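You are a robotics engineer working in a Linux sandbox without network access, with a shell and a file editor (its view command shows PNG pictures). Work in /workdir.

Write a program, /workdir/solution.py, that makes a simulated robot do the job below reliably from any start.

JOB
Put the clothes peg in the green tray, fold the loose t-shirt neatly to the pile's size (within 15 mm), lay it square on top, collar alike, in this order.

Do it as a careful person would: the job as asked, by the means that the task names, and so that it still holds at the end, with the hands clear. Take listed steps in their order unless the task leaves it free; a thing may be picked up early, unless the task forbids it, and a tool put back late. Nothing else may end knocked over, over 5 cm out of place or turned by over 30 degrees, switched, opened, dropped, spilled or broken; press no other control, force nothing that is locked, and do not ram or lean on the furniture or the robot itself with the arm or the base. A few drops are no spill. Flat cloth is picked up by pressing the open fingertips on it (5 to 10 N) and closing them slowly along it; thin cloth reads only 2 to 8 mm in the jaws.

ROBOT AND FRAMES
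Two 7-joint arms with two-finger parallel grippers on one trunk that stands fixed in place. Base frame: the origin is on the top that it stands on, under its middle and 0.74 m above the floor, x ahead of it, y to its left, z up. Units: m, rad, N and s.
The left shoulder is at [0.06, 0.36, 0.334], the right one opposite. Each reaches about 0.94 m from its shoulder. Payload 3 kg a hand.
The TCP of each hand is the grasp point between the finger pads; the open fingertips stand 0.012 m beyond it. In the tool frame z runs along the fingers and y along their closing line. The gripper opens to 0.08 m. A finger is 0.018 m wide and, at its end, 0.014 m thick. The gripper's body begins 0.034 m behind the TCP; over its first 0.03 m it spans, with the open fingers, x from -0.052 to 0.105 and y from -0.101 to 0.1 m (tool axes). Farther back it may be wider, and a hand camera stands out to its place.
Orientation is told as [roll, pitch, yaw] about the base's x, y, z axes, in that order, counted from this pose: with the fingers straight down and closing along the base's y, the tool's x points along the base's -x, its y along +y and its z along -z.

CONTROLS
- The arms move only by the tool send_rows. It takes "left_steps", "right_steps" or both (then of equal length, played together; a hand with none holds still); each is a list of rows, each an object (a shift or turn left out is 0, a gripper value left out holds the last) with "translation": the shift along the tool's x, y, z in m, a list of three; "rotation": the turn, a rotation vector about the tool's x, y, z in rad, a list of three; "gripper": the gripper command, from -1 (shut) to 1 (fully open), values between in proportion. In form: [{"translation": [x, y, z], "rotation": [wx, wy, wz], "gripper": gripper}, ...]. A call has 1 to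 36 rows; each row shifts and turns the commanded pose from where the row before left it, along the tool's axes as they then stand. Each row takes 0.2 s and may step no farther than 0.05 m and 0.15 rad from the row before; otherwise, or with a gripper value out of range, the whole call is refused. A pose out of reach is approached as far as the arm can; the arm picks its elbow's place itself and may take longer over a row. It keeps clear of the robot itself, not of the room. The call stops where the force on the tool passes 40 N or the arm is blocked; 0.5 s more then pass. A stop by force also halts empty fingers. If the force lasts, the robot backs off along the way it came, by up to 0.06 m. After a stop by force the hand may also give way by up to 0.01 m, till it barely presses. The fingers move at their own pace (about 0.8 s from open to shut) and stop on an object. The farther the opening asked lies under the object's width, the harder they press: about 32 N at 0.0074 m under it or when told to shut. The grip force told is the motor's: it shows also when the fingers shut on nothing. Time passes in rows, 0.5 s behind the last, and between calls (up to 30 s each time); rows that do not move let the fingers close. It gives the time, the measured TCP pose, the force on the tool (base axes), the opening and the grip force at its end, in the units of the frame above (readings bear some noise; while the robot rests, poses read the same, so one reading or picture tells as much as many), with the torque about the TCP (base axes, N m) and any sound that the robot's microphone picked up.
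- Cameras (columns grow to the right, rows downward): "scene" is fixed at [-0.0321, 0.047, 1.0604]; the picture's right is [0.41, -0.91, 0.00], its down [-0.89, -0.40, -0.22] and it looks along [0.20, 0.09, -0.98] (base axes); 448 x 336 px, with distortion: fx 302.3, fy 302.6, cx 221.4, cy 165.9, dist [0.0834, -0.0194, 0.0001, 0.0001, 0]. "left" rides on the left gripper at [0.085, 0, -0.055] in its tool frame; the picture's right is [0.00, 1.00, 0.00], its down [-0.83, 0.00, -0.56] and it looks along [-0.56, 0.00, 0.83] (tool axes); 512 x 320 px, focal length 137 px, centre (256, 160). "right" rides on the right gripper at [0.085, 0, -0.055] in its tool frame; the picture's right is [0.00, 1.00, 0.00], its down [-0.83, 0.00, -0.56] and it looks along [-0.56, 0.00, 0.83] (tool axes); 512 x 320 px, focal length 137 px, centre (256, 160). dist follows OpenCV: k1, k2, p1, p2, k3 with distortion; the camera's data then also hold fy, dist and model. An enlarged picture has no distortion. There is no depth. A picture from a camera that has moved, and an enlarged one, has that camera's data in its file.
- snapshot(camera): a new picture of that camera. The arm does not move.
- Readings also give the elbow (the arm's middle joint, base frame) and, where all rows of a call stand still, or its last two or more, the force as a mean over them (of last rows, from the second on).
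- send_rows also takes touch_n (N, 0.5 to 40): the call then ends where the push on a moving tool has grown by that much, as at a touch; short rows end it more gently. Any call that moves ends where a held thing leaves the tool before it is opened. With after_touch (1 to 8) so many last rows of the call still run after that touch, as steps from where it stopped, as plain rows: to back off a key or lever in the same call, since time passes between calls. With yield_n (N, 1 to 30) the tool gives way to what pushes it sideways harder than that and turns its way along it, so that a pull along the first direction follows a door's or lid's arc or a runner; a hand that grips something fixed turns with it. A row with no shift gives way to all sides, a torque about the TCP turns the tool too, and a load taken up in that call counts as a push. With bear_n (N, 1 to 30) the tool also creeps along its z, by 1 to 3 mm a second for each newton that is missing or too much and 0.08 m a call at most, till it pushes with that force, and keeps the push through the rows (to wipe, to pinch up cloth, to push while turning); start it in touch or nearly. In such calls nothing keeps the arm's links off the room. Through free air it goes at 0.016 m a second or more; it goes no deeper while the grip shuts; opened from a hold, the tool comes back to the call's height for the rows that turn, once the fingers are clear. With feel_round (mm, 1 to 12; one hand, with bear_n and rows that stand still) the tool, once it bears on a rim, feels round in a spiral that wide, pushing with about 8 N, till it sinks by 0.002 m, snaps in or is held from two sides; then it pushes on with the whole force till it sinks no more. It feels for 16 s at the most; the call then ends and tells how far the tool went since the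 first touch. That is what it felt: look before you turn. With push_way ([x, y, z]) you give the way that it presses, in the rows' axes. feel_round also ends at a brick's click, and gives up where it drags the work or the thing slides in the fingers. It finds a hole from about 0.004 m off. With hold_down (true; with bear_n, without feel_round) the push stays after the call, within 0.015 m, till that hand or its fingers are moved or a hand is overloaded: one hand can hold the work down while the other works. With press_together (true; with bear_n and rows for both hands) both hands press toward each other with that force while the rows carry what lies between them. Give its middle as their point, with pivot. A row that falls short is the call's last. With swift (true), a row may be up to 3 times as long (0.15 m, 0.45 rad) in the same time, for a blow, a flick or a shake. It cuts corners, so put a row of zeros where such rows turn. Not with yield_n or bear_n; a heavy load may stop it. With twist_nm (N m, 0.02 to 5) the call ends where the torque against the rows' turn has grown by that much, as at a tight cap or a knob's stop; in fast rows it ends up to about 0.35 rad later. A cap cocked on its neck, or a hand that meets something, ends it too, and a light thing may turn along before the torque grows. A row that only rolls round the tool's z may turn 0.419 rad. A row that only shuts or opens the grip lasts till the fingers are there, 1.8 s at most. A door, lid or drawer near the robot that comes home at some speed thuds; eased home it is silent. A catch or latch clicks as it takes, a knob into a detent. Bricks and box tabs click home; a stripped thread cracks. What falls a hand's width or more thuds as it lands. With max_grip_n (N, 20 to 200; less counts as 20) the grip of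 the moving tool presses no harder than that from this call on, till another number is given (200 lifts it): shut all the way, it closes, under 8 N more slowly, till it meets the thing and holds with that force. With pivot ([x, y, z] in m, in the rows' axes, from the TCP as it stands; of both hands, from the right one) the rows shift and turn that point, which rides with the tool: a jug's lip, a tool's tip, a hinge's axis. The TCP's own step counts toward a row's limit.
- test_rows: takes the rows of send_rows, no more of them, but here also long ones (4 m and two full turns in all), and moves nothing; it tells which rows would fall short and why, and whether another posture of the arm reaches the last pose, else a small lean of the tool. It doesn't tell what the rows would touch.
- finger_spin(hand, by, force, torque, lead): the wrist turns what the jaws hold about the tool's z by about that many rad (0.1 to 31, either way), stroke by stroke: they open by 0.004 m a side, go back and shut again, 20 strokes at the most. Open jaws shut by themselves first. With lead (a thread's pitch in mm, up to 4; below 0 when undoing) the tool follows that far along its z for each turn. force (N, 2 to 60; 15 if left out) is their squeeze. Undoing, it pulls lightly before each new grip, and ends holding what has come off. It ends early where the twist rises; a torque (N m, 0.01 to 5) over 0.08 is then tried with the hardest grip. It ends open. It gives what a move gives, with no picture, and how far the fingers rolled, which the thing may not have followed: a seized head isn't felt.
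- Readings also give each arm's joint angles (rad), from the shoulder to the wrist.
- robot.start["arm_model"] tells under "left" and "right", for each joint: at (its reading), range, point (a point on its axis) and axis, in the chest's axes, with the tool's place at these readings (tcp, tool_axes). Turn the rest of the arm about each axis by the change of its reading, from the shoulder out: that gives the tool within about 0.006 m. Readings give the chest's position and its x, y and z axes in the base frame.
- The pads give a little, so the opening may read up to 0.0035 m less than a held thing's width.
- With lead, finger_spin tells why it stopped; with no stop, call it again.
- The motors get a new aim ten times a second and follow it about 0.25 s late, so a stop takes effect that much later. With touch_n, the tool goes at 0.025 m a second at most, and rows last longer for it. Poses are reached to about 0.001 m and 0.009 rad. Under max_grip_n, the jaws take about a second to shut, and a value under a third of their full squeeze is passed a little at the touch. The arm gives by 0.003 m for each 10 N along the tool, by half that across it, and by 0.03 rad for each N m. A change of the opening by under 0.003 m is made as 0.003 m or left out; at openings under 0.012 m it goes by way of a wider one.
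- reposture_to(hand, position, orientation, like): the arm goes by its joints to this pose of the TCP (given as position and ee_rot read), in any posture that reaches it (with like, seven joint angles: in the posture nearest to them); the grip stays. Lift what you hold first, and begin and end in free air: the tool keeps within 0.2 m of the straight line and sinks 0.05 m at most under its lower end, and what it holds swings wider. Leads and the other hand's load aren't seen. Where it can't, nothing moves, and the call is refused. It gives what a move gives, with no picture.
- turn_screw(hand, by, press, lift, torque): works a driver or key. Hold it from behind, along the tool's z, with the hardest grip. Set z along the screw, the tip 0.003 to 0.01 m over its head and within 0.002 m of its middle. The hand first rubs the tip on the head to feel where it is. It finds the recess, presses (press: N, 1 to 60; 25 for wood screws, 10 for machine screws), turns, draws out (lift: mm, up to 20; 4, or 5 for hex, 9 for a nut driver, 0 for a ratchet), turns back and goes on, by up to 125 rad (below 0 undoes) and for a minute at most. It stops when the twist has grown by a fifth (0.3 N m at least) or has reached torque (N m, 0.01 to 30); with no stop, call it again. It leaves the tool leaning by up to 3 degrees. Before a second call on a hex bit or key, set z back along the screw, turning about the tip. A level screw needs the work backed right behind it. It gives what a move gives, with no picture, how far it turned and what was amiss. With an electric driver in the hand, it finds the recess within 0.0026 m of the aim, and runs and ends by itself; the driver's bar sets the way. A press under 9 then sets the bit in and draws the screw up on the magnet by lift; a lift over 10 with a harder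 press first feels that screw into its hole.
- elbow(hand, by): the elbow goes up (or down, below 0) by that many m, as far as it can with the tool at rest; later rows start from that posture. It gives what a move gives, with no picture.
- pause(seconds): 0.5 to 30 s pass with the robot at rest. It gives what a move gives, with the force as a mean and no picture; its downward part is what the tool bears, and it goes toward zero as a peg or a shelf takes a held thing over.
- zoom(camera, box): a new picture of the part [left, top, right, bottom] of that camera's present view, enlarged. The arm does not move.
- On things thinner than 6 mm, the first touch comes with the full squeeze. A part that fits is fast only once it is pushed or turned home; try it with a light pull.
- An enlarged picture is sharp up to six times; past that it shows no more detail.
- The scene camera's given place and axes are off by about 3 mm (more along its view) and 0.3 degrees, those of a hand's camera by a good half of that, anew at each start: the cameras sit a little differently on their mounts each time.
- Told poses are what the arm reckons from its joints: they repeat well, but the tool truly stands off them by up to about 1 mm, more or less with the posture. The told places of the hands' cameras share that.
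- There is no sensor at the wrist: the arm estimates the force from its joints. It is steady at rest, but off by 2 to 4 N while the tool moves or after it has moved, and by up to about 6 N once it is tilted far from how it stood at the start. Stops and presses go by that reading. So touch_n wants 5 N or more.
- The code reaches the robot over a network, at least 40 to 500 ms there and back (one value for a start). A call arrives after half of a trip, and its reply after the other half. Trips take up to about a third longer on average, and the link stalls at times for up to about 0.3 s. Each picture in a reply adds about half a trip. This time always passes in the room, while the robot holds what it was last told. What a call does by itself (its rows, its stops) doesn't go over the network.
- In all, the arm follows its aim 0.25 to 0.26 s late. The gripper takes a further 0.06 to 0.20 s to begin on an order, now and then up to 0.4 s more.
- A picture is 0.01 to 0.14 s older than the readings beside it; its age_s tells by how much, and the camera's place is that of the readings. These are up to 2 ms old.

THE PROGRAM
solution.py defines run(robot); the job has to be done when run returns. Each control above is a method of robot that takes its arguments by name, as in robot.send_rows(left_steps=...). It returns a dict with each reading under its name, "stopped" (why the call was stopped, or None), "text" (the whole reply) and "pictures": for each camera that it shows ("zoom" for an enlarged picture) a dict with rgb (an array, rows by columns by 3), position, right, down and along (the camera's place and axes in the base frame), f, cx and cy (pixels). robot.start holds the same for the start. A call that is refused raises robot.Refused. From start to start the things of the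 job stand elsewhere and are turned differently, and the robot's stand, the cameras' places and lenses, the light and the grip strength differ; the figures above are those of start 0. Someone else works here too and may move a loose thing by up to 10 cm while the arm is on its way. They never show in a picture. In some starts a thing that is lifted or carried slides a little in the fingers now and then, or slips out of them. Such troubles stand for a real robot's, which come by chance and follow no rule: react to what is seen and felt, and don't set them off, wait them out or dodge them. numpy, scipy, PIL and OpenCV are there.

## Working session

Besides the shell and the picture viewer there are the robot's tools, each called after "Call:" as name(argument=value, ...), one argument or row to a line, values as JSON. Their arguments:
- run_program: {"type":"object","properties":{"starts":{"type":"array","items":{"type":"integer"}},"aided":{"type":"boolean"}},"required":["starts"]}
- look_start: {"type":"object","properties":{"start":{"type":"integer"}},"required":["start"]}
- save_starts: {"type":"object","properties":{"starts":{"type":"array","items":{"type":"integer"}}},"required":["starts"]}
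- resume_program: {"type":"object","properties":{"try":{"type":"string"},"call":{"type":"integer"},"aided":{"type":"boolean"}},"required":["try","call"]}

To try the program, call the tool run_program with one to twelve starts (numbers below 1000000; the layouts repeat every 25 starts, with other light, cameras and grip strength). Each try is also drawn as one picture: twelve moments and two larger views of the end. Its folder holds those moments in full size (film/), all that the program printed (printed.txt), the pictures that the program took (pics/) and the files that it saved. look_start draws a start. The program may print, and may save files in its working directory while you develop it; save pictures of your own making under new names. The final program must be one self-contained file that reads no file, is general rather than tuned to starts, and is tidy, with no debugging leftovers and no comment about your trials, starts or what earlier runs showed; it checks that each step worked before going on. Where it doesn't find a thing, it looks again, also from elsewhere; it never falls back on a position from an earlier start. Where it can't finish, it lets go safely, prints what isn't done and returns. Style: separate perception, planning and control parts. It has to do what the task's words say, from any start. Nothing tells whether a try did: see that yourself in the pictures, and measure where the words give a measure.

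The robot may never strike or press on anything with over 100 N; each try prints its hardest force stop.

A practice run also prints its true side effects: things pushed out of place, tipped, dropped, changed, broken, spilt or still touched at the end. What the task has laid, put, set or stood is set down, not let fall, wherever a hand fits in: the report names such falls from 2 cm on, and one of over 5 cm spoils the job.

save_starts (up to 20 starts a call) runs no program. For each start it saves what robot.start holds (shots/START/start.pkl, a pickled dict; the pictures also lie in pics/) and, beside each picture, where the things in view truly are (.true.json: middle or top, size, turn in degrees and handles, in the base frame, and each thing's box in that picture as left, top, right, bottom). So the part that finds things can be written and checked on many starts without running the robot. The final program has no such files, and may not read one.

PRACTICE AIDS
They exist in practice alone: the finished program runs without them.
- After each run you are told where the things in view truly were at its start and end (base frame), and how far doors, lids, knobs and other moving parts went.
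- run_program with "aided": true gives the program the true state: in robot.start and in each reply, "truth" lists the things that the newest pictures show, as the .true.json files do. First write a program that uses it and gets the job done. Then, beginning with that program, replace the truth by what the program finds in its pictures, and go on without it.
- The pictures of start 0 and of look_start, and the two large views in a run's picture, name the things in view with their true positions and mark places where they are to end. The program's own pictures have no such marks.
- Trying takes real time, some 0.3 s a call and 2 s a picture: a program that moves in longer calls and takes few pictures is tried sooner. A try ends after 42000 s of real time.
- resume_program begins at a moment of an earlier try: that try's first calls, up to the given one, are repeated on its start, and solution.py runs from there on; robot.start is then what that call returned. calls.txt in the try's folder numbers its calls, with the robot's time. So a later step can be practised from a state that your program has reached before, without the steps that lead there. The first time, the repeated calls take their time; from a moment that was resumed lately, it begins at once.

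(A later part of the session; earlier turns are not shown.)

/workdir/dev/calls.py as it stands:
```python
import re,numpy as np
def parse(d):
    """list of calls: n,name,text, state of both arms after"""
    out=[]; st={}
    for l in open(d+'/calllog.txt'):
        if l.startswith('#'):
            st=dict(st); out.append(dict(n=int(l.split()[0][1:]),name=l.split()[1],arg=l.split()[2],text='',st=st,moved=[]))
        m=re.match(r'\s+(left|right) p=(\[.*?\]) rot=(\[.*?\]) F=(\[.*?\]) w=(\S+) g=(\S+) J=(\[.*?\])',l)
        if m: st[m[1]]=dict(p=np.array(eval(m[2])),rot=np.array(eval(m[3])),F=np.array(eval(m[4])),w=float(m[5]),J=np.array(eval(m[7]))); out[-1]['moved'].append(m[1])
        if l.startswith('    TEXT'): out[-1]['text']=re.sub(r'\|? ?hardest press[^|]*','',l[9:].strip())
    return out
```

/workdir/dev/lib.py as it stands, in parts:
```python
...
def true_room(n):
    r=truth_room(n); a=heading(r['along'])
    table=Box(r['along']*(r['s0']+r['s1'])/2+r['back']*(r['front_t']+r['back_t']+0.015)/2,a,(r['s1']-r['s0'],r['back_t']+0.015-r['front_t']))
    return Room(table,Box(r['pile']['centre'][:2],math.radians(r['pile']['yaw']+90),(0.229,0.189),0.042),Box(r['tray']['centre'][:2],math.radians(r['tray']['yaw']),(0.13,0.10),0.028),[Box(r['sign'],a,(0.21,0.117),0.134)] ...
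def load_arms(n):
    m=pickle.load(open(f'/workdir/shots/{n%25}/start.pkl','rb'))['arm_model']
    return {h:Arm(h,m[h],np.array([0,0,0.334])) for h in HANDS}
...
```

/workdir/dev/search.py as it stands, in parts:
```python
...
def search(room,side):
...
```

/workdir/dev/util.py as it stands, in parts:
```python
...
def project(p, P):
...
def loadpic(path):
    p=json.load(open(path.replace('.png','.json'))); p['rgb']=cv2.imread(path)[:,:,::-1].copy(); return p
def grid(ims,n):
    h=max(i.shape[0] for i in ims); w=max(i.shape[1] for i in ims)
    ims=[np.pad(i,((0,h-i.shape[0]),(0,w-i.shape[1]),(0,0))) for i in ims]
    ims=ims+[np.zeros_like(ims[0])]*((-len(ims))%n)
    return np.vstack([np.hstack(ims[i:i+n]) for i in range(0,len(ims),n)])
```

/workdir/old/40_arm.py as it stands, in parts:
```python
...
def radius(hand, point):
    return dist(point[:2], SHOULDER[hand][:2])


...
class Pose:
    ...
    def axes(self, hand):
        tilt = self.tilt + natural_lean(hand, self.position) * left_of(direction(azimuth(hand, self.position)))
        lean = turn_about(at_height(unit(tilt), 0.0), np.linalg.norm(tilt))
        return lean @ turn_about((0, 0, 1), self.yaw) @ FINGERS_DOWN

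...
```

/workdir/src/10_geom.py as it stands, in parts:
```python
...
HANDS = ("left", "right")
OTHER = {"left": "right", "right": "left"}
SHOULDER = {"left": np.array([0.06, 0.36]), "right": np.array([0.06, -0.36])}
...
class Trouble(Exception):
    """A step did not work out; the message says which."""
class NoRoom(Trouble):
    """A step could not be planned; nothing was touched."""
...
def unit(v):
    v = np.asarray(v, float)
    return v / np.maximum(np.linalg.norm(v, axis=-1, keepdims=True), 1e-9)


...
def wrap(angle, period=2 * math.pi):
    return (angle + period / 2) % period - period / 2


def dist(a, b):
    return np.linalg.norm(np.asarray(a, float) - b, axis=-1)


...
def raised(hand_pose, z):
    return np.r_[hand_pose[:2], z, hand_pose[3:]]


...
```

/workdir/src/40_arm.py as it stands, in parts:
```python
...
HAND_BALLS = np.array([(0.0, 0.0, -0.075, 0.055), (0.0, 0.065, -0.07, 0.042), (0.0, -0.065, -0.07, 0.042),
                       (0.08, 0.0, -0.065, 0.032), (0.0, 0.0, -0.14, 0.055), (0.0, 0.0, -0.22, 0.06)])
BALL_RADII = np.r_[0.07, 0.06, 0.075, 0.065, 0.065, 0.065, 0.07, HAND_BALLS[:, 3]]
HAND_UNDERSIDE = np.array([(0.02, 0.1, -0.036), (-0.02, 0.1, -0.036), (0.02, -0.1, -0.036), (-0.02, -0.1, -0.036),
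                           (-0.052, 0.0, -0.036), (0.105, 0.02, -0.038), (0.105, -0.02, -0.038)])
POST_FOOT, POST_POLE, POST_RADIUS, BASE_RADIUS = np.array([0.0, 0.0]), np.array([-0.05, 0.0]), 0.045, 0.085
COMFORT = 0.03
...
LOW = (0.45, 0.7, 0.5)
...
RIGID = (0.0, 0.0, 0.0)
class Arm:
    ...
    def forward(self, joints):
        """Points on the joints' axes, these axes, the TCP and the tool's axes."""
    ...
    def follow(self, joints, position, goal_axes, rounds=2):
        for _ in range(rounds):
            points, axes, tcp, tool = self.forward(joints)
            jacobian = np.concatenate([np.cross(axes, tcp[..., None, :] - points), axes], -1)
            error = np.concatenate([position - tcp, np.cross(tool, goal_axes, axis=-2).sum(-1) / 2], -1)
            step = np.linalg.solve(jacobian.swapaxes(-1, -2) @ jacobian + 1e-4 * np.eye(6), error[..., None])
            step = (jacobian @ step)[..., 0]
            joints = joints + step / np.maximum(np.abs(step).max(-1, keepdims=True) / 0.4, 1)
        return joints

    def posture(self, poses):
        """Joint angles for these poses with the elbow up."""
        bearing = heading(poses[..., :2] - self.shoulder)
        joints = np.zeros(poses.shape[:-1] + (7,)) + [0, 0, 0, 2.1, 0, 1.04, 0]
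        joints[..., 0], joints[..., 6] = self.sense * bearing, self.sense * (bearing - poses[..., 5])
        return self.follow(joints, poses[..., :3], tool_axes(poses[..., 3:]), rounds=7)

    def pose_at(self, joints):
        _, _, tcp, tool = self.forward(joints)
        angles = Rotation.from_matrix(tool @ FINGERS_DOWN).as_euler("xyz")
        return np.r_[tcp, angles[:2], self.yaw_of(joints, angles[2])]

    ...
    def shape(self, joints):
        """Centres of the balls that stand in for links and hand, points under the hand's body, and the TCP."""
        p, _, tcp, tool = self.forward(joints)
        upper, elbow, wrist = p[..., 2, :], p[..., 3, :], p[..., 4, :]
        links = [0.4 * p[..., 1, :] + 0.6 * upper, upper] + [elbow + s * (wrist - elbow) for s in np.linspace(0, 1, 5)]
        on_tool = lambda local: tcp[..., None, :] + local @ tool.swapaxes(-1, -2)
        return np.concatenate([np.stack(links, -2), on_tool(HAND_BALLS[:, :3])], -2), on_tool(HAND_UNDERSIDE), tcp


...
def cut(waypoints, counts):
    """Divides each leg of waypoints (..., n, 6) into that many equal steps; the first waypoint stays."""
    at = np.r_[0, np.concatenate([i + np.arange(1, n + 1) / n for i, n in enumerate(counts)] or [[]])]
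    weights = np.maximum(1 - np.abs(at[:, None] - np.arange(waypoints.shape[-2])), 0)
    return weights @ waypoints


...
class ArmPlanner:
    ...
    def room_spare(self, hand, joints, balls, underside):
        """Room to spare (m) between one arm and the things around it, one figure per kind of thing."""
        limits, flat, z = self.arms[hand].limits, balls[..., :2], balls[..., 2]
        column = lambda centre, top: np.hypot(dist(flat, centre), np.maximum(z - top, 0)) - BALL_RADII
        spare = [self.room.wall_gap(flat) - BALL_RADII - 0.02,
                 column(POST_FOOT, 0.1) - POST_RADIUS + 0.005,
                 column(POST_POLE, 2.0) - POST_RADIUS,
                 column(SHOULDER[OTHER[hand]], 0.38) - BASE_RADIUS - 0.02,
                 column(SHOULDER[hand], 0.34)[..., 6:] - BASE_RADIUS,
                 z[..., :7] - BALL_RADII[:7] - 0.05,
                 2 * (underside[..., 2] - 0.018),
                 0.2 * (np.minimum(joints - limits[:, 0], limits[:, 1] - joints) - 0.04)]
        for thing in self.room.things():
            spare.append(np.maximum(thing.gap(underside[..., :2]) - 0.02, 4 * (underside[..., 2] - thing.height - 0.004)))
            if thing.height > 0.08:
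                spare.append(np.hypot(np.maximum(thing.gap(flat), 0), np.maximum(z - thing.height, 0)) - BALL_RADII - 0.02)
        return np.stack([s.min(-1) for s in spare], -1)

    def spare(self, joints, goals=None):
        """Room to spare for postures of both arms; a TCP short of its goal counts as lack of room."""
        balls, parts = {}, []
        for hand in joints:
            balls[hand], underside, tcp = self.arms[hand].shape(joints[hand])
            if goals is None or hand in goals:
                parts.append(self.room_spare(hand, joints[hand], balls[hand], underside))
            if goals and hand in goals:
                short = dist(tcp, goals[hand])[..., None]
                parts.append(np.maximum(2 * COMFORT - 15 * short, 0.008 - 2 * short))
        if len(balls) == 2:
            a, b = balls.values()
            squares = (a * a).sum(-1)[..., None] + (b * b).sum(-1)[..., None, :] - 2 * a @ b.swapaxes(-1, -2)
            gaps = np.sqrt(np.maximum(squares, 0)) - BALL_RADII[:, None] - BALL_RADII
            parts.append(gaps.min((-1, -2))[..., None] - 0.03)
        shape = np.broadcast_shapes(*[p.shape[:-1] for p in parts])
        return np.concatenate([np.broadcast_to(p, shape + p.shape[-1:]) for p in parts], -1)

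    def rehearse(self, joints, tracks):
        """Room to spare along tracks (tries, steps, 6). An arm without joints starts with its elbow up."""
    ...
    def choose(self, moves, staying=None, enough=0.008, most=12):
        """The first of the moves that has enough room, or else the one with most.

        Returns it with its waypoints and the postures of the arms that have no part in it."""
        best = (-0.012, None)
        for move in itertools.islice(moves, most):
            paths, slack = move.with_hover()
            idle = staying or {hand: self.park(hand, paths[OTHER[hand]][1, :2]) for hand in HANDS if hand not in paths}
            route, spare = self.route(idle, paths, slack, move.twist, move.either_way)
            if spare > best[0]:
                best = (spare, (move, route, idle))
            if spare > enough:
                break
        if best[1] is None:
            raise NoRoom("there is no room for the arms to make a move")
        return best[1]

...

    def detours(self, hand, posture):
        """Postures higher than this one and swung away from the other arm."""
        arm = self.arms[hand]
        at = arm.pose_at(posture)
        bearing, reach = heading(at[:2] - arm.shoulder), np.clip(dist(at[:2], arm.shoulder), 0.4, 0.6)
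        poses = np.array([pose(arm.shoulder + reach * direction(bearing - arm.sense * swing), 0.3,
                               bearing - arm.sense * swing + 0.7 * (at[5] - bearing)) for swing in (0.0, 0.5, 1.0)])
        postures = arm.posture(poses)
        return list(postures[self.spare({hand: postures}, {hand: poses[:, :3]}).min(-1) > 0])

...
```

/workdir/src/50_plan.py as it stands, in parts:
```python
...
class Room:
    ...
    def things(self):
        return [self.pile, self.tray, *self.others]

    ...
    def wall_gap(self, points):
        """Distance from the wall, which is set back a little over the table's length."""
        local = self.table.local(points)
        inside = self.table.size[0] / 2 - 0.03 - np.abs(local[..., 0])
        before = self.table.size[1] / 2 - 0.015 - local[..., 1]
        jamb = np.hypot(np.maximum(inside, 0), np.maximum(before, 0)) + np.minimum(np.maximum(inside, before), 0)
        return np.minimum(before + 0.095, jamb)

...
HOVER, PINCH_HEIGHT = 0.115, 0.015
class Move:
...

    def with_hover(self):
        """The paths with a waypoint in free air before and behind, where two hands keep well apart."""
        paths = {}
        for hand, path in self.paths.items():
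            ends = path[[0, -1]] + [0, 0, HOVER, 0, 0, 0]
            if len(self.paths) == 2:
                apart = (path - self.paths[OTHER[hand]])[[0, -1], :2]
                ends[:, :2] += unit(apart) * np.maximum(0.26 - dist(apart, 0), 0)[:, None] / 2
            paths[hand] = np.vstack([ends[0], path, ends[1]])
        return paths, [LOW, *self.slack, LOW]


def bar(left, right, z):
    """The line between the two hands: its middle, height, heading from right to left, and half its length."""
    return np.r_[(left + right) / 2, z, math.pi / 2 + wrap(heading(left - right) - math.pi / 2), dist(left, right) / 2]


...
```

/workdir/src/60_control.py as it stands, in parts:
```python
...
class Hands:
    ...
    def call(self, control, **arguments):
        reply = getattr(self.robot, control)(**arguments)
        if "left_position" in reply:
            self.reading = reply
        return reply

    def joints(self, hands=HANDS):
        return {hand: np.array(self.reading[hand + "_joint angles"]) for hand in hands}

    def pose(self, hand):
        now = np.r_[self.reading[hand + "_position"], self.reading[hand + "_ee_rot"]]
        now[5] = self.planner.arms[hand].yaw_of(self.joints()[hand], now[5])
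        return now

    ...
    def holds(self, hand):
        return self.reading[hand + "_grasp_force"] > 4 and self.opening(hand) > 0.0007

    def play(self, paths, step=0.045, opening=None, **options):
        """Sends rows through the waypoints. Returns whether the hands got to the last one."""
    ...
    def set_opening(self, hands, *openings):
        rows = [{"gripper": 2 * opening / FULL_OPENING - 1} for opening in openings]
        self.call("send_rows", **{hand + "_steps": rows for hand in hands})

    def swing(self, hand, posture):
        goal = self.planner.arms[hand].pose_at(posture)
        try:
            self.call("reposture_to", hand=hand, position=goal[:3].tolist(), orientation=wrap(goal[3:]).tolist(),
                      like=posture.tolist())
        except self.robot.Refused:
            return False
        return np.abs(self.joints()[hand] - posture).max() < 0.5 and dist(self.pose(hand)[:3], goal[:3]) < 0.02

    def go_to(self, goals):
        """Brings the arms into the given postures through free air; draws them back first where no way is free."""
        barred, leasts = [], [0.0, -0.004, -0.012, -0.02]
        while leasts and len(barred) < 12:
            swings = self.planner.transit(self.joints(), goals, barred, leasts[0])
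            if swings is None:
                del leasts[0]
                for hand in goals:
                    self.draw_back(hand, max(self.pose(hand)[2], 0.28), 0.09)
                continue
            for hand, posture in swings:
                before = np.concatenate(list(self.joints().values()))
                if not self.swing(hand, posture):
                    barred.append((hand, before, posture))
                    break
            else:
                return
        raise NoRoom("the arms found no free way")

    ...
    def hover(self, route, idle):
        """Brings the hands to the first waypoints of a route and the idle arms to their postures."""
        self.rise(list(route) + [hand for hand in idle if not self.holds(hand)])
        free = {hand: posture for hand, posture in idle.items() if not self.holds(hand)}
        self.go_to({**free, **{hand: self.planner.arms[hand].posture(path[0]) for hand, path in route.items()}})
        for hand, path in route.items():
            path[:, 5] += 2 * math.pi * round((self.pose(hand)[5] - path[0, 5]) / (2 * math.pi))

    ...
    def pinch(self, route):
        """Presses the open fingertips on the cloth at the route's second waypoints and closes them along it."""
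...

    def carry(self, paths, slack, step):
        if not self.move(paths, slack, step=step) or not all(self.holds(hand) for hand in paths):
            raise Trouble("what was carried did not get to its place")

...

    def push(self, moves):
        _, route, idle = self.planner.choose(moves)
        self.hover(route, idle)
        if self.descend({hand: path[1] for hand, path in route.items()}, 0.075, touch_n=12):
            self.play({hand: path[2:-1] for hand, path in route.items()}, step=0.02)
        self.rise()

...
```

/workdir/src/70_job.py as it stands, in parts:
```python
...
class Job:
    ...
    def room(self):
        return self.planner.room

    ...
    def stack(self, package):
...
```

View /workdir/dev/a.png

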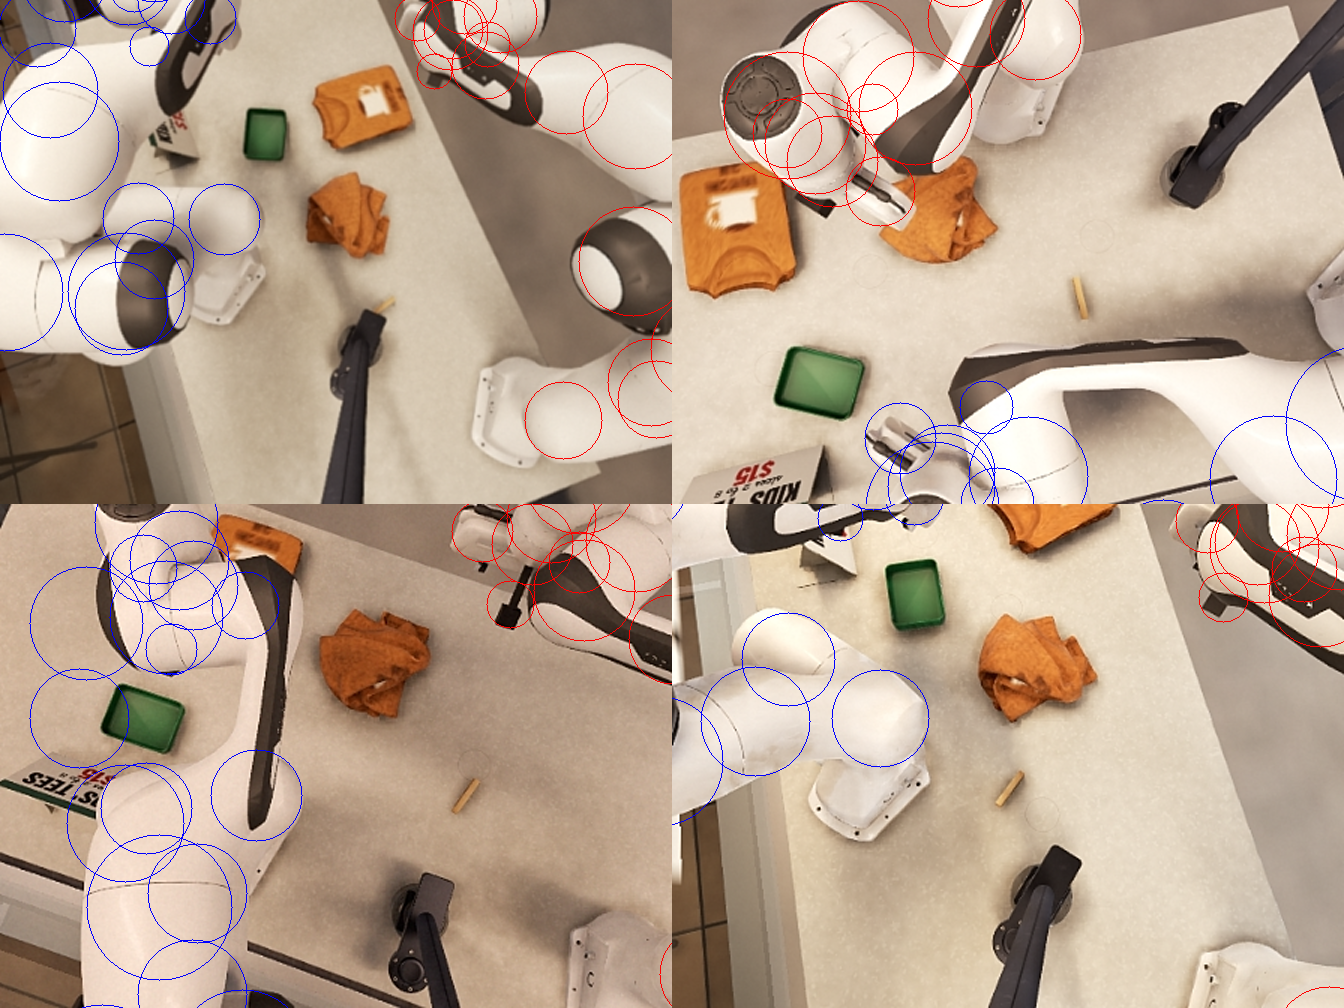

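```bash
cd /workdir && python - <<'E'
p='src/40_arm.py'; s=open(p).read()
s=s.replace('''BALL_RADII = np.r_[0.07, 0.06, 0.075, 0.065, 0.065, 0.065, 0.07, HAND_BALLS[:, 3]]
''','''# Balls along the links: the joint they belong to, how far back along the link, how far inward along its axis, radius.
LINK_BALLS = np.array([(1, 0.0, 0.07, 0.06), (1, 0.0, -0.07, 0.06), (1, -0.12, 0.0, 0.058), (1, -0.23, 0.0, 0.058),
                       (3, 0.0, 0.056, 0.058), (3, 0.0, -0.056, 0.058), (5, 0.29, 0.0, 0.06), (5, 0.2, 0.04, 0.052),
                       (5, 0.1, 0.085, 0.042), (5, 0.0, 0.075, 0.055), (5, 0.0, 0.0, 0.055)])
BALL_RADII, LINKS = np.r_[LINK_BALLS[:, 3], HAND_BALLS[:, 3]], len(LINK_BALLS)
''')
s=s.replace('''        p, _, tcp, tool = self.forward(joints)
        upper, elbow, wrist = p[..., 2, :], p[..., 3, :], p[..., 4, :]
        links = [0.4 * p[..., 1, :] + 0.6 * upper, upper] + [elbow + s * (wrist - elbow) for s in np.linspace(0, 1, 5)]
        on_tool = lambda local: tcp[..., None, :] + local @ tool.swapaxes(-1, -2)
        return np.concatenate([np.stack(links, -2), on_tool(HAND_BALLS[:, :3])], -2), on_tool(HAND_UNDERSIDE), tcp
''','''        points, axes, tcp, tool = self.forward(joints)
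        joint, back, inward = LINK_BALLS[:, 0].astype(int), LINK_BALLS[:, 1:2], LINK_BALLS[:, 2:3]
        links = points[..., joint, :] + self.sense * (inward * axes[..., joint, :] - back * axes[..., np.minimum(joint + 1, 4), :])
        on_tool = lambda local: tcp[..., None, :] + local @ tool.swapaxes(-1, -2)
        return np.concatenate([links, on_tool(HAND_BALLS[:, :3])], -2), on_tool(HAND_UNDERSIDE), tcp
''')
open(p,'w').write(s)
E
cd dev && cat > ev2.py <<'E'
from lib import *
from calls import parse
import re
rows=[]
for d in sorted(sum([glob.glob(f'/workdir/runs/{r}_start*') for r in sys.argv[1].split(',')],[])):
    s=int(d.split('start')[1].split('_')[0]); C=parse(d); arms=load_arms(s); room=true_room(s%25)
    for i,c in enumerate(C):
        if len(c['st'])<2 or not c['moved']: continue
        B={h:arms[h].shape(c['st'][h]['J'])[0] for h in HANDS}
        g=dist(B['left'][:,None],B['right'][None])-BALL_RADII[:,None]-BALL_RADII
        gi=np.unravel_index(g.argmin(),g.shape)
        col=lambda b,c,top:np.hypot(dist(b[:,:2],c),np.maximum(b[:,2]-top,0))-BALL_RADII
        h=c['moved'][0] if 'right hand' not in c['text'] and 'right fore' not in c['text'] else 'right'; b=B[h]
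        own=min((col(b,SHOULDER[h],0.34)[9:]-BASE_RADIUS).min(),1); sh=(dist(b[9:,None],b[None,:2])-BALL_RADII[9:,None]-0.06).min()
        v=dict(arms=g.min(),wall=(room.wall_gap(b[:,:2])-BALL_RADII).min(),foot=col(b,POST_FOOT,0.1).min()-POST_RADIUS,pole=col(b,POST_POLE,2).min()-POST_RADIUS,own=own,sh=sh,ob=col(b,SHOULDER[OTHER[h]],0.3).min()-BASE_RADIUS)
        t=re.search(r'meet the other arm|robot.s body|leant|joint 4|joint 1',c['text'])
        rows.append((s,c['n'],c['name'][:4],t[0] if t else '',v,gi,h))
f=lambda r:print(r[0],r[1],r[2],r[6][0],r[3][-9:],' '.join(f'{k} {x:.3f}' for k,x in r[4].items() if x<0.07),tuple(map(int,r[5])))
last=None
for r in rows:
    if r[3] and (r[0],r[3],round(r[4]['arms'],2))!=last: f(r); last=(r[0],r[3],round(r[4]['arms'],2))
for k in rows[0][4]:
  for kind in ('send','repo'):
    print('OK',k,kind,[(r[0],r[1],round(float(r[4][k]),3)) for r in sorted([r for r in rows if not r[3] and r[2]==kind],key=lambda r:r[4][k])[:6]])
E
python ev2.py 031
```

```text
0 7 send l leant wall 0.007 (12, 13)
0 140 send l ot's body arms 0.022 foot -0.007 pole 0.008 own 0.065 (16, 9)
0 145 send l ot's body arms 0.006 foot -0.007 pole 0.004 (16, 9)
0 201 send l joint 1 arms 0.046 foot 0.015 pole 0.031 own 0.023 sh 0.050 (1, 9)
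11 7 send l leant wall 0.007 (9, 9)
12 145 send r other arm arms 0.011 pole 0.051 ob 0.044 (0, 11)
12 254 send l ot's body arms 0.017 wall 0.049 own 0.054 sh 0.040 (16, 9)
12 256 send l ot's body wall 0.049 own 0.054 sh 0.040 (16, 11)
12 259 send l ot's body wall 0.049 own 0.054 sh 0.040 (16, 11)
13 148 send l other arm arms 0.056 foot 0.052 pole 0.050 (16, 15)
14 4 send l leant wall 0.008 (9, 9)
14 7 send l leant wall 0.007 (9, 9)
14 177 send l other arm arms 0.006 foot 0.037 pole 0.042 (16, 9)
14 178 send l other arm arms 0.005 foot 0.040 pole 0.042 (16, 9)
14 230 send l other arm arms 0.009 (16, 9)
14 231 send l other arm arms 0.002 (16, 9)
17 4 send l leant wall 0.009 (9, 9)
17 125 send l leant wall -0.000 (0, 12)
17 245 send r leant arms 0.022 ob 0.004 (0, 9)
17 246 repo l leant arms 0.026 (14, 10)
19 31 send l ot's body pole 0.046 own 0.022 sh 0.046 (8, 0)
19 44 send l joint 4 own 0.021 (9, 0)
19 70 send l joint 4 own 0.021 (9, 0)
19 130 send l ot's body own 0.019 (9, 0)
19 143 send l joint 4 own 0.021 (9, 0)
19 156 send l joint 4 own 0.025 (9, 0)
19 169 send l ot's body pole 0.021 own 0.020 sh 0.048 (8, 0)
4 151 send l other arm arms 0.027 wall 0.062 pole 0.022 ob 0.049 (12, 0)
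6 171 send l joint 4 arms 0.016 pole 0.026 own 0.034 (16, 9)
OK arms send [(14, 317, -0.01), (14, 316, -0.005), (14, 315, -0.004), (14, 232, 0.002), (14, 155, 0.003), (14, 156, 0.003)]
OK arms repo [(0, 19, -0.014), (19, 76, 0.004), (19, 162, 0.004), (14, 121, 0.004), (13, 153, 0.005), (0, 281, 0.011)]
OK wall send [(14, 10, 0.001), (17, 10, 0.006), (4, 257, 0.008), (11, 10, 0.008), (4, 258, 0.008), (17, 127, 0.01)]
OK wall repo [(4, 220, 0.047), (4, 72, 0.054), (4, 265, 0.054), (4, 38, 0.054), (4, 11, 0.054), (4, 283, 0.054)]
OK foot send [(0, 93, -0.02), (0, 336, -0.019), (6, 154, -0.011), (14, 272, -0.011), (10, 84, -0.01), (0, 288, -0.008)]
OK foot repo [(0, 192, 0.02), (0, 296, 0.024), (2, 188, 0.033), (0, 137, 0.034), (8, 101, 0.038), (14, 184, 0.04)]
OK pole send [(13, 130, -0.052), (6, 156, -0.033), (4, 154, -0.029), (2, 248, -0.028), (2, 97, -0.027), (11, 96, -0.024)]
OK pole repo [(4, 146, -0.033), (2, 246, -0.029), (2, 238, -0.028), (2, 131, -0.028), (0, 281, -0.025), (2, 146, -0.025)]
OK own send [(8, 31, 0.015), (8, 33, 0.016), (8, 32, 0.016), (19, 131, 0.018), (19, 132, 0.018), (19, 171, 0.02)]
OK own repo [(19, 126, 0.022), (19, 66, 0.03), (19, 139, 0.032), (19, 40, 0.032), (19, 152, 0.038), (19, 115, 0.04)]
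OK sh send [(2, 197, 0.027), (2, 120, 0.034), (14, 31, 0.034), (8, 31, 0.034), (2, 132, 0.035), (12, 253, 0.04)]
OK sh repo [(6, 163, 0.059), (12, 213, 0.071), (2, 142, 0.074), (0, 193, 0.08), (4, 295, 0.081), (17, 176, 0.094)]
OK ob send [(17, 248, 0.005), (17, 241, 0.012), (12, 144, 0.029), (12, 142, 0.029), (12, 143, 0.03), (4, 112, 0.034)]
OK ob repo [(17, 177, 0.035), (17, 117, 0.041), (12, 141, 0.041), (10, 77, 0.046), (0, 281, 0.051), (11, 88, 0.051)]
```

```bash
cd /workdir/dev && cat > post.py <<'E'
from lib import *
import util
from calls import parse
ims=[]
for f in sorted(glob.glob('/workdir/runs/031_start[48]/pics/0[01]*_[lr]*.png')):
    p=loadpic(f); u,v=util.project(p,np.array([[0,0,0.0],[-0.05,0,0.25]]))
    if (u>40).all() and (u<470).all() and (v>5).all() and (v<310).all():
        k=3; im=cv2.resize(p['rgb'][:,:,::-1],None,fx=k,fy=k,interpolation=cv2.INTER_CUBIC)
        for z in np.arange(0,0.6,0.05):
            for x,col in ((0,(0,0,255)),(-0.05,(0,255,0))):
                a,b=util.project(p,np.array([x,0,z])); cv2.circle(im,(int(a*k),int(b*k)),2,col,-1)
        x0=int(np.clip(u.mean()*k-230,0,512*k-460)); y0=int(np.clip(v.mean()*k-260,0,320*k-460)); ims.append(im[y0:y0+460,x0:x0+460]); print(f[-30:],np.round(p['position'],2))
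cv2.imwrite('a.png',grid(ims[:3],3))
for s,n,h in [(0,140,'left'),(0,145,'left'),(0,93,'left'),(0,336,'left'),(6,154,'left'),(14,272,'left'),(13,130,'left'),(6,156,'left'),(4,154,'left'),(2,248,'left'),(11,96,'left'),(4,146,'left')]:
    c=[c for c in parse(f'/workdir/runs/031_start{s}') if c['n']==n][0]; h=c['moved'][0]; b=load_arms(s)[h].shape(c['st'][h]['J'])[0]; g=dist(b[:,:2],(-0.03,0))-BALL_RADII
    print(s,n,h,c['st'][h]['p'],[(int(i),b[i].round(3).tolist(),float(BALL_RADII[i])) for i in np.argsort(g)[:2]])
E
python post.py
```

```text
/031_start4/pics/011_right.png [ 0.43 -0.43  0.36]
s/031_start8/pics/010_left.png [0.49 0.58 0.42]
/031_start8/pics/011_right.png [0.67 0.04 0.37]
0 140 left [0.05  0.117 0.022] [(9, [0.048, 0.045, 0.248], 0.055), (8, [0.041, 0.039, 0.348], 0.042)]
0 145 left [0.075 0.087 0.021] [(8, [0.04, 0.015, 0.346], 0.042), (9, [0.058, 0.015, 0.247], 0.055)]
0 93 left [0.054 0.118 0.022] [(9, [0.026, 0.07, 0.252], 0.055), (13, [0.023, 0.063, 0.093], 0.042)]
0 336 left [0.07  0.084 0.02 ] [(13, [0.01, 0.067, 0.092], 0.042), (9, [-0.01, 0.089, 0.243], 0.055)]
6 154 left [0.1   0.099 0.02 ] [(13, [0.04, 0.064, 0.086], 0.042), (9, [0.056, 0.094, 0.253], 0.055)]
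14 272 left [0.083 0.108 0.022] [(13, [0.027, 0.071, 0.09], 0.042), (9, [0.017, 0.098, 0.25], 0.055)]
13 130 left [ 0.252 -0.139  0.201] [(7, [-0.023, 0.036, 0.476], 0.052), (8, [-0.003, -0.03, 0.391], 0.042)]
6 156 left [0.1   0.098 0.2  ] [(9, [0.011, 0.029, 0.409], 0.055), (8, [-0.03, 0.087, 0.48], 0.042)]
4 154 left [ 0.097 -0.116  0.2  ] [(8, [0.0, 0.028, 0.484], 0.042), (9, [0.016, -0.034, 0.407], 0.055)]
2 248 right [0.102 0.131 0.3  ] [(8, [0.001, -0.03, 0.564], 0.042), (9, [0.019, 0.051, 0.508], 0.055)]
11 96 left [0.101 0.112 0.137] [(9, [0.005, 0.052, 0.346], 0.055), (8, [-0.033, 0.094, 0.429], 0.042)]
4 146 left [ 0.097 -0.116  0.131] [(8, [0.004, -0.004, 0.43], 0.042), (9, [0.017, -0.057, 0.346], 0.055)]
```

View /workdir/dev/a.png

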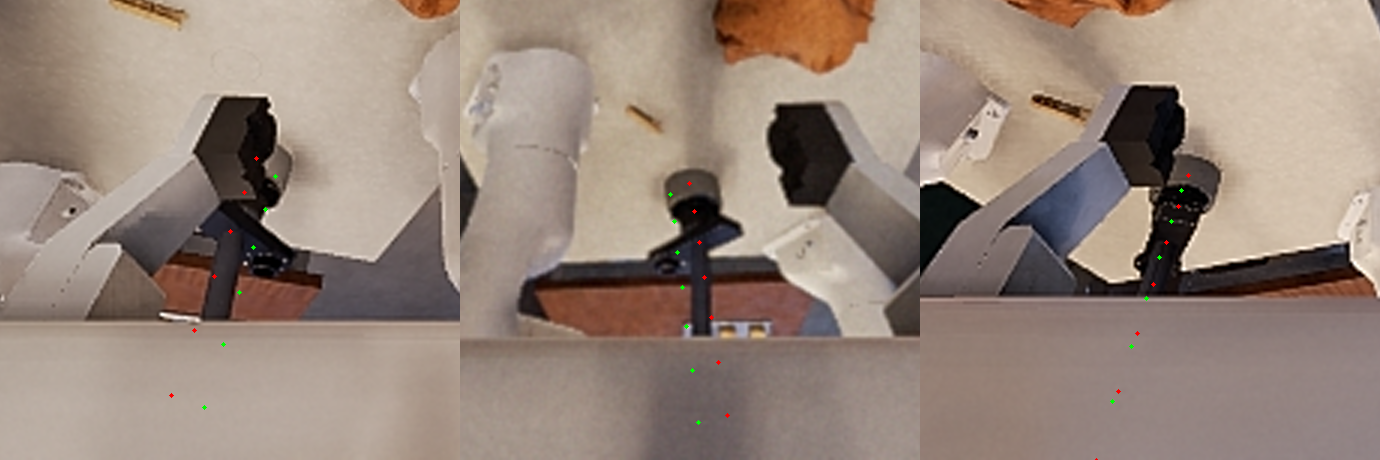

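```bash
cd /workdir && python - <<'E'
def sub(p,a,b,n=1):
    s=open(p).read(); assert s.count(a)>=1,(p,a); open(p,'w').write(s.replace(a,b) if n==0 else s.replace(a,b,n))
A='src/40_arm.py'
sub(A,'POST_FOOT, POST_POLE, POST_RADIUS, BASE_RADIUS = np.array([0.0, 0.0]), np.array([-0.05, 0.0]), 0.045, 0.085','POST_FOOT, POST_RADIUS, POST_LEAN, BASE_RADIUS = np.array([0.0, 0.0]), 0.045, 0.23, 0.085')
s=open(A).read(); a=s.index('        spare = [self.room.wall_gap(flat)'); b=s.index('        for thing in self.room.things():')
s=s[:a]+'''        before_limit = np.minimum(joints - limits[:, 0], limits[:, 1] - joints) - 0.055
        spare = [self.room.wall_gap(flat) - BALL_RADII - 0.028,
                 column(POST_FOOT, 0.1) - 0.034,
                 np.hypot(flat[..., 0] + POST_LEAN * (z - 0.11), flat[..., 1]) - BALL_RADII - 0.036,
                 column(SHOULDER[OTHER[hand]], 0.3) - BASE_RADIUS - 0.018,
                 column(SHOULDER[hand], 0.34)[..., LINKS - 2:] - BASE_RADIUS - 0.022,
                 z[..., :LINKS] - BALL_RADII[:LINKS] - 0.05,
                 2 * (underside[..., 2] - 0.018),
                 np.minimum(0.2 * before_limit, 0.6 * before_limit)]
'''+s[b:]
s=s.replace("parts.append(gaps.min((-1, -2))[..., None] - 0.03)","parts.append(gaps.min((-1, -2))[..., None] - 0.012)")
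s=s.replace("best = (-0.012, None)","best = (-0.006, None)")
s=s.replace('''    def detours(self''','''    def swing_path(self, hand, start, goal):
        """The waypoints that the hand passes when its arm goes from one posture to another by the joints."""
        return [self.arms[hand].pose_at(start + share * (goal - start)) for share in np.linspace(0.125, 1, 8)]

    def detours(self''')
open(A,'w').write(s)

P='src/50_plan.py'
s=open(P).read(); a=s.index('    def with_hover(self):'); b=s.index('def bar(left')
s=s[:a]+'''    def in_full(self):
        """The paths from free air, where two hands keep well apart, over the wipe after letting go, back to free air."""
        paths = {}
        for hand, path in self.paths.items():
            wiped = path[-1] + np.r_[self.wipe, 0, 0, 0, 0]
            ends = np.array([path[0], wiped]) + [0, 0, HOVER, 0, 0, 0]
            if len(self.paths) == 2:
                apart = (path - self.paths[OTHER[hand]])[[0, -1], :2]
                ends[:, :2] += unit(apart) * np.maximum(0.24 - dist(apart, 0), 0)[:, None] / 2
            paths[hand] = np.vstack([ends[0], path, wiped, ends[1]])
        return paths, [LOW, *self.slack, self.slack[-1], LOW]


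'''+s[b:]
open(P,'w').write(s)
sub(A,'move.with_hover()','move.in_full()')

C='src/60_control.py'
s=open(C).read()
a=s.index('    def swing(self'); b=s.index('    def go_to(self')
s=s[:a]+'''    def reposture(self, hand, posture):
        goal = self.planner.arms[hand].pose_at(posture)
        try:
            self.call("reposture_to", hand=hand, position=goal[:3].tolist(), orientation=wrap(goal[3:]).tolist(),
                      like=posture.tolist())
        except self.robot.Refused:
            return False
        return np.abs(self.joints()[hand] - posture).max() < 0.5 and dist(self.pose(hand)[:3], goal[:3]) < 0.02

    def swing(self, hand, posture):
        """Takes one arm to a posture by its joints or, where the robot finds that too narrow, by rows along that way."""
        if self.reposture(hand, posture):
            return True
        path = self.planner.swing_path(hand, self.joints()[hand], posture)
        track = cut(np.array([[self.pose(hand), *path]]), [2] * len(path))
        spare = self.planner.rehearse(self.joints(), {hand: track})[0]
        return (spare - np.minimum(spare[0] - 0.004, 0)).min() > -0.008 and self.play({hand: path})

'''+s[b:]
a=s.index('    def carry(self'); b=s.index('    def push(self')
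s=s[:a]+'''    def carry(self, paths, step):
        if not self.play(paths, step=step) or not all(self.holds(hand) for hand in paths):
            raise Trouble("what was carried did not get to its place")

    def let_go(self, move, route):
        """Opens a little, slides the fingers off what they held and lifts them to the route's last waypoints."""
        self.set_opening(list(route), move.release)
        if move.wipe.any():
            self.play({hand: [path[-2]] for hand, path in route.items()}, step=0.015)
        self.play({hand: [raised(self.pose(hand), self.pose(hand)[2] + 0.04), path[-1]] for hand, path in route.items()})

    def take(self, moves, **choice):
        """Takes hold of the cloth for one of the moves. Returns that move and its route."""
        move, route, idle = self.planner.choose(moves, **choice)
        self.hover(route, idle)
        self.pinch(route)
        return move, route

    def refit(self, move, route=None):
        """The route of a move whose hold has been taken, fitted to how the arms really stand."""
        paths, slack = move.in_full()
        if route:
            paths = {hand: np.c_[path[:, :3], route[hand][:, 3:]] for hand, path in paths.items()}
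        paths = {hand: np.vstack([self.pose(hand), path[2:]]) for hand, path in paths.items()}
        slack = np.array([RIGID, *slack[2:]]) * (0.3 if route else 1.0)
        route, spare = self.planner.route(self.joints(), paths, slack)
        if spare < -0.015:
            raise NoRoom("there is no room for the arms to make a move")
        return {hand: path[1:] for hand, path in route.items()}

    def lay(self, move, route=None):
        """Goes on with a move whose hold has been taken, and lets go."""
        route = self.refit(move, route)
        self.carry({hand: path[:-2] for hand, path in route.items()}, move.step)
        self.let_go(move, route)

    def handle(self, moves):
        """Makes one of the moves with the cloth from taking hold to letting go. Returns that move."""
        move, route = self.take(moves)
        self.lay(move, route)
        return move

'''+s[b:]
s=s.replace("self.play({hand: path[2:-1] for hand, path in route.items()}, step=0.02)","self.play({hand: path[2:-2] for hand, path in route.items()}, step=0.02)")
open(C,'w').write(s)
E
grep -n "handle(\|lay_held\|carry(\|let_go(" src/70_job.py
```

```text
142:        hands.carry({hand: path[2:4]}, [RIGID, LOW], move.step)
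147:        hands.carry({hand: [raised(path[4], path[4, 2] + 0.04)]}, [RIGID], move.step)
149:        hands.let_go(move, route)
188:        holder, = self.hands.handle(moves, keep=True, enough=0.0)
197:        self.hands.handle(moves, keep=True, staying=self.hands.joints([holder]))
200:        self.hands.lay_held(move)
209:        self.hands.handle(spread_move({hand: pinch_pose(corner, 0.014, turn=turn) for hand, corner in zip(HANDS, pairs[0])},
227:        route = self.hands.handle(hem_move(left, right, inward, frame, side) for _, left, right, frame, side in options)
256:        self.hands.handle(side_fold_moves(shape, 1, (half, half - 0.003)))
260:        self.hands.handle(side_fold_moves(shape, -1, lines))
263:        self.hands.handle(cross_fold_moves(shape, length + 0.004))
278:        self.hands.handle([stack_move(package, self.room.pile, side)])
```

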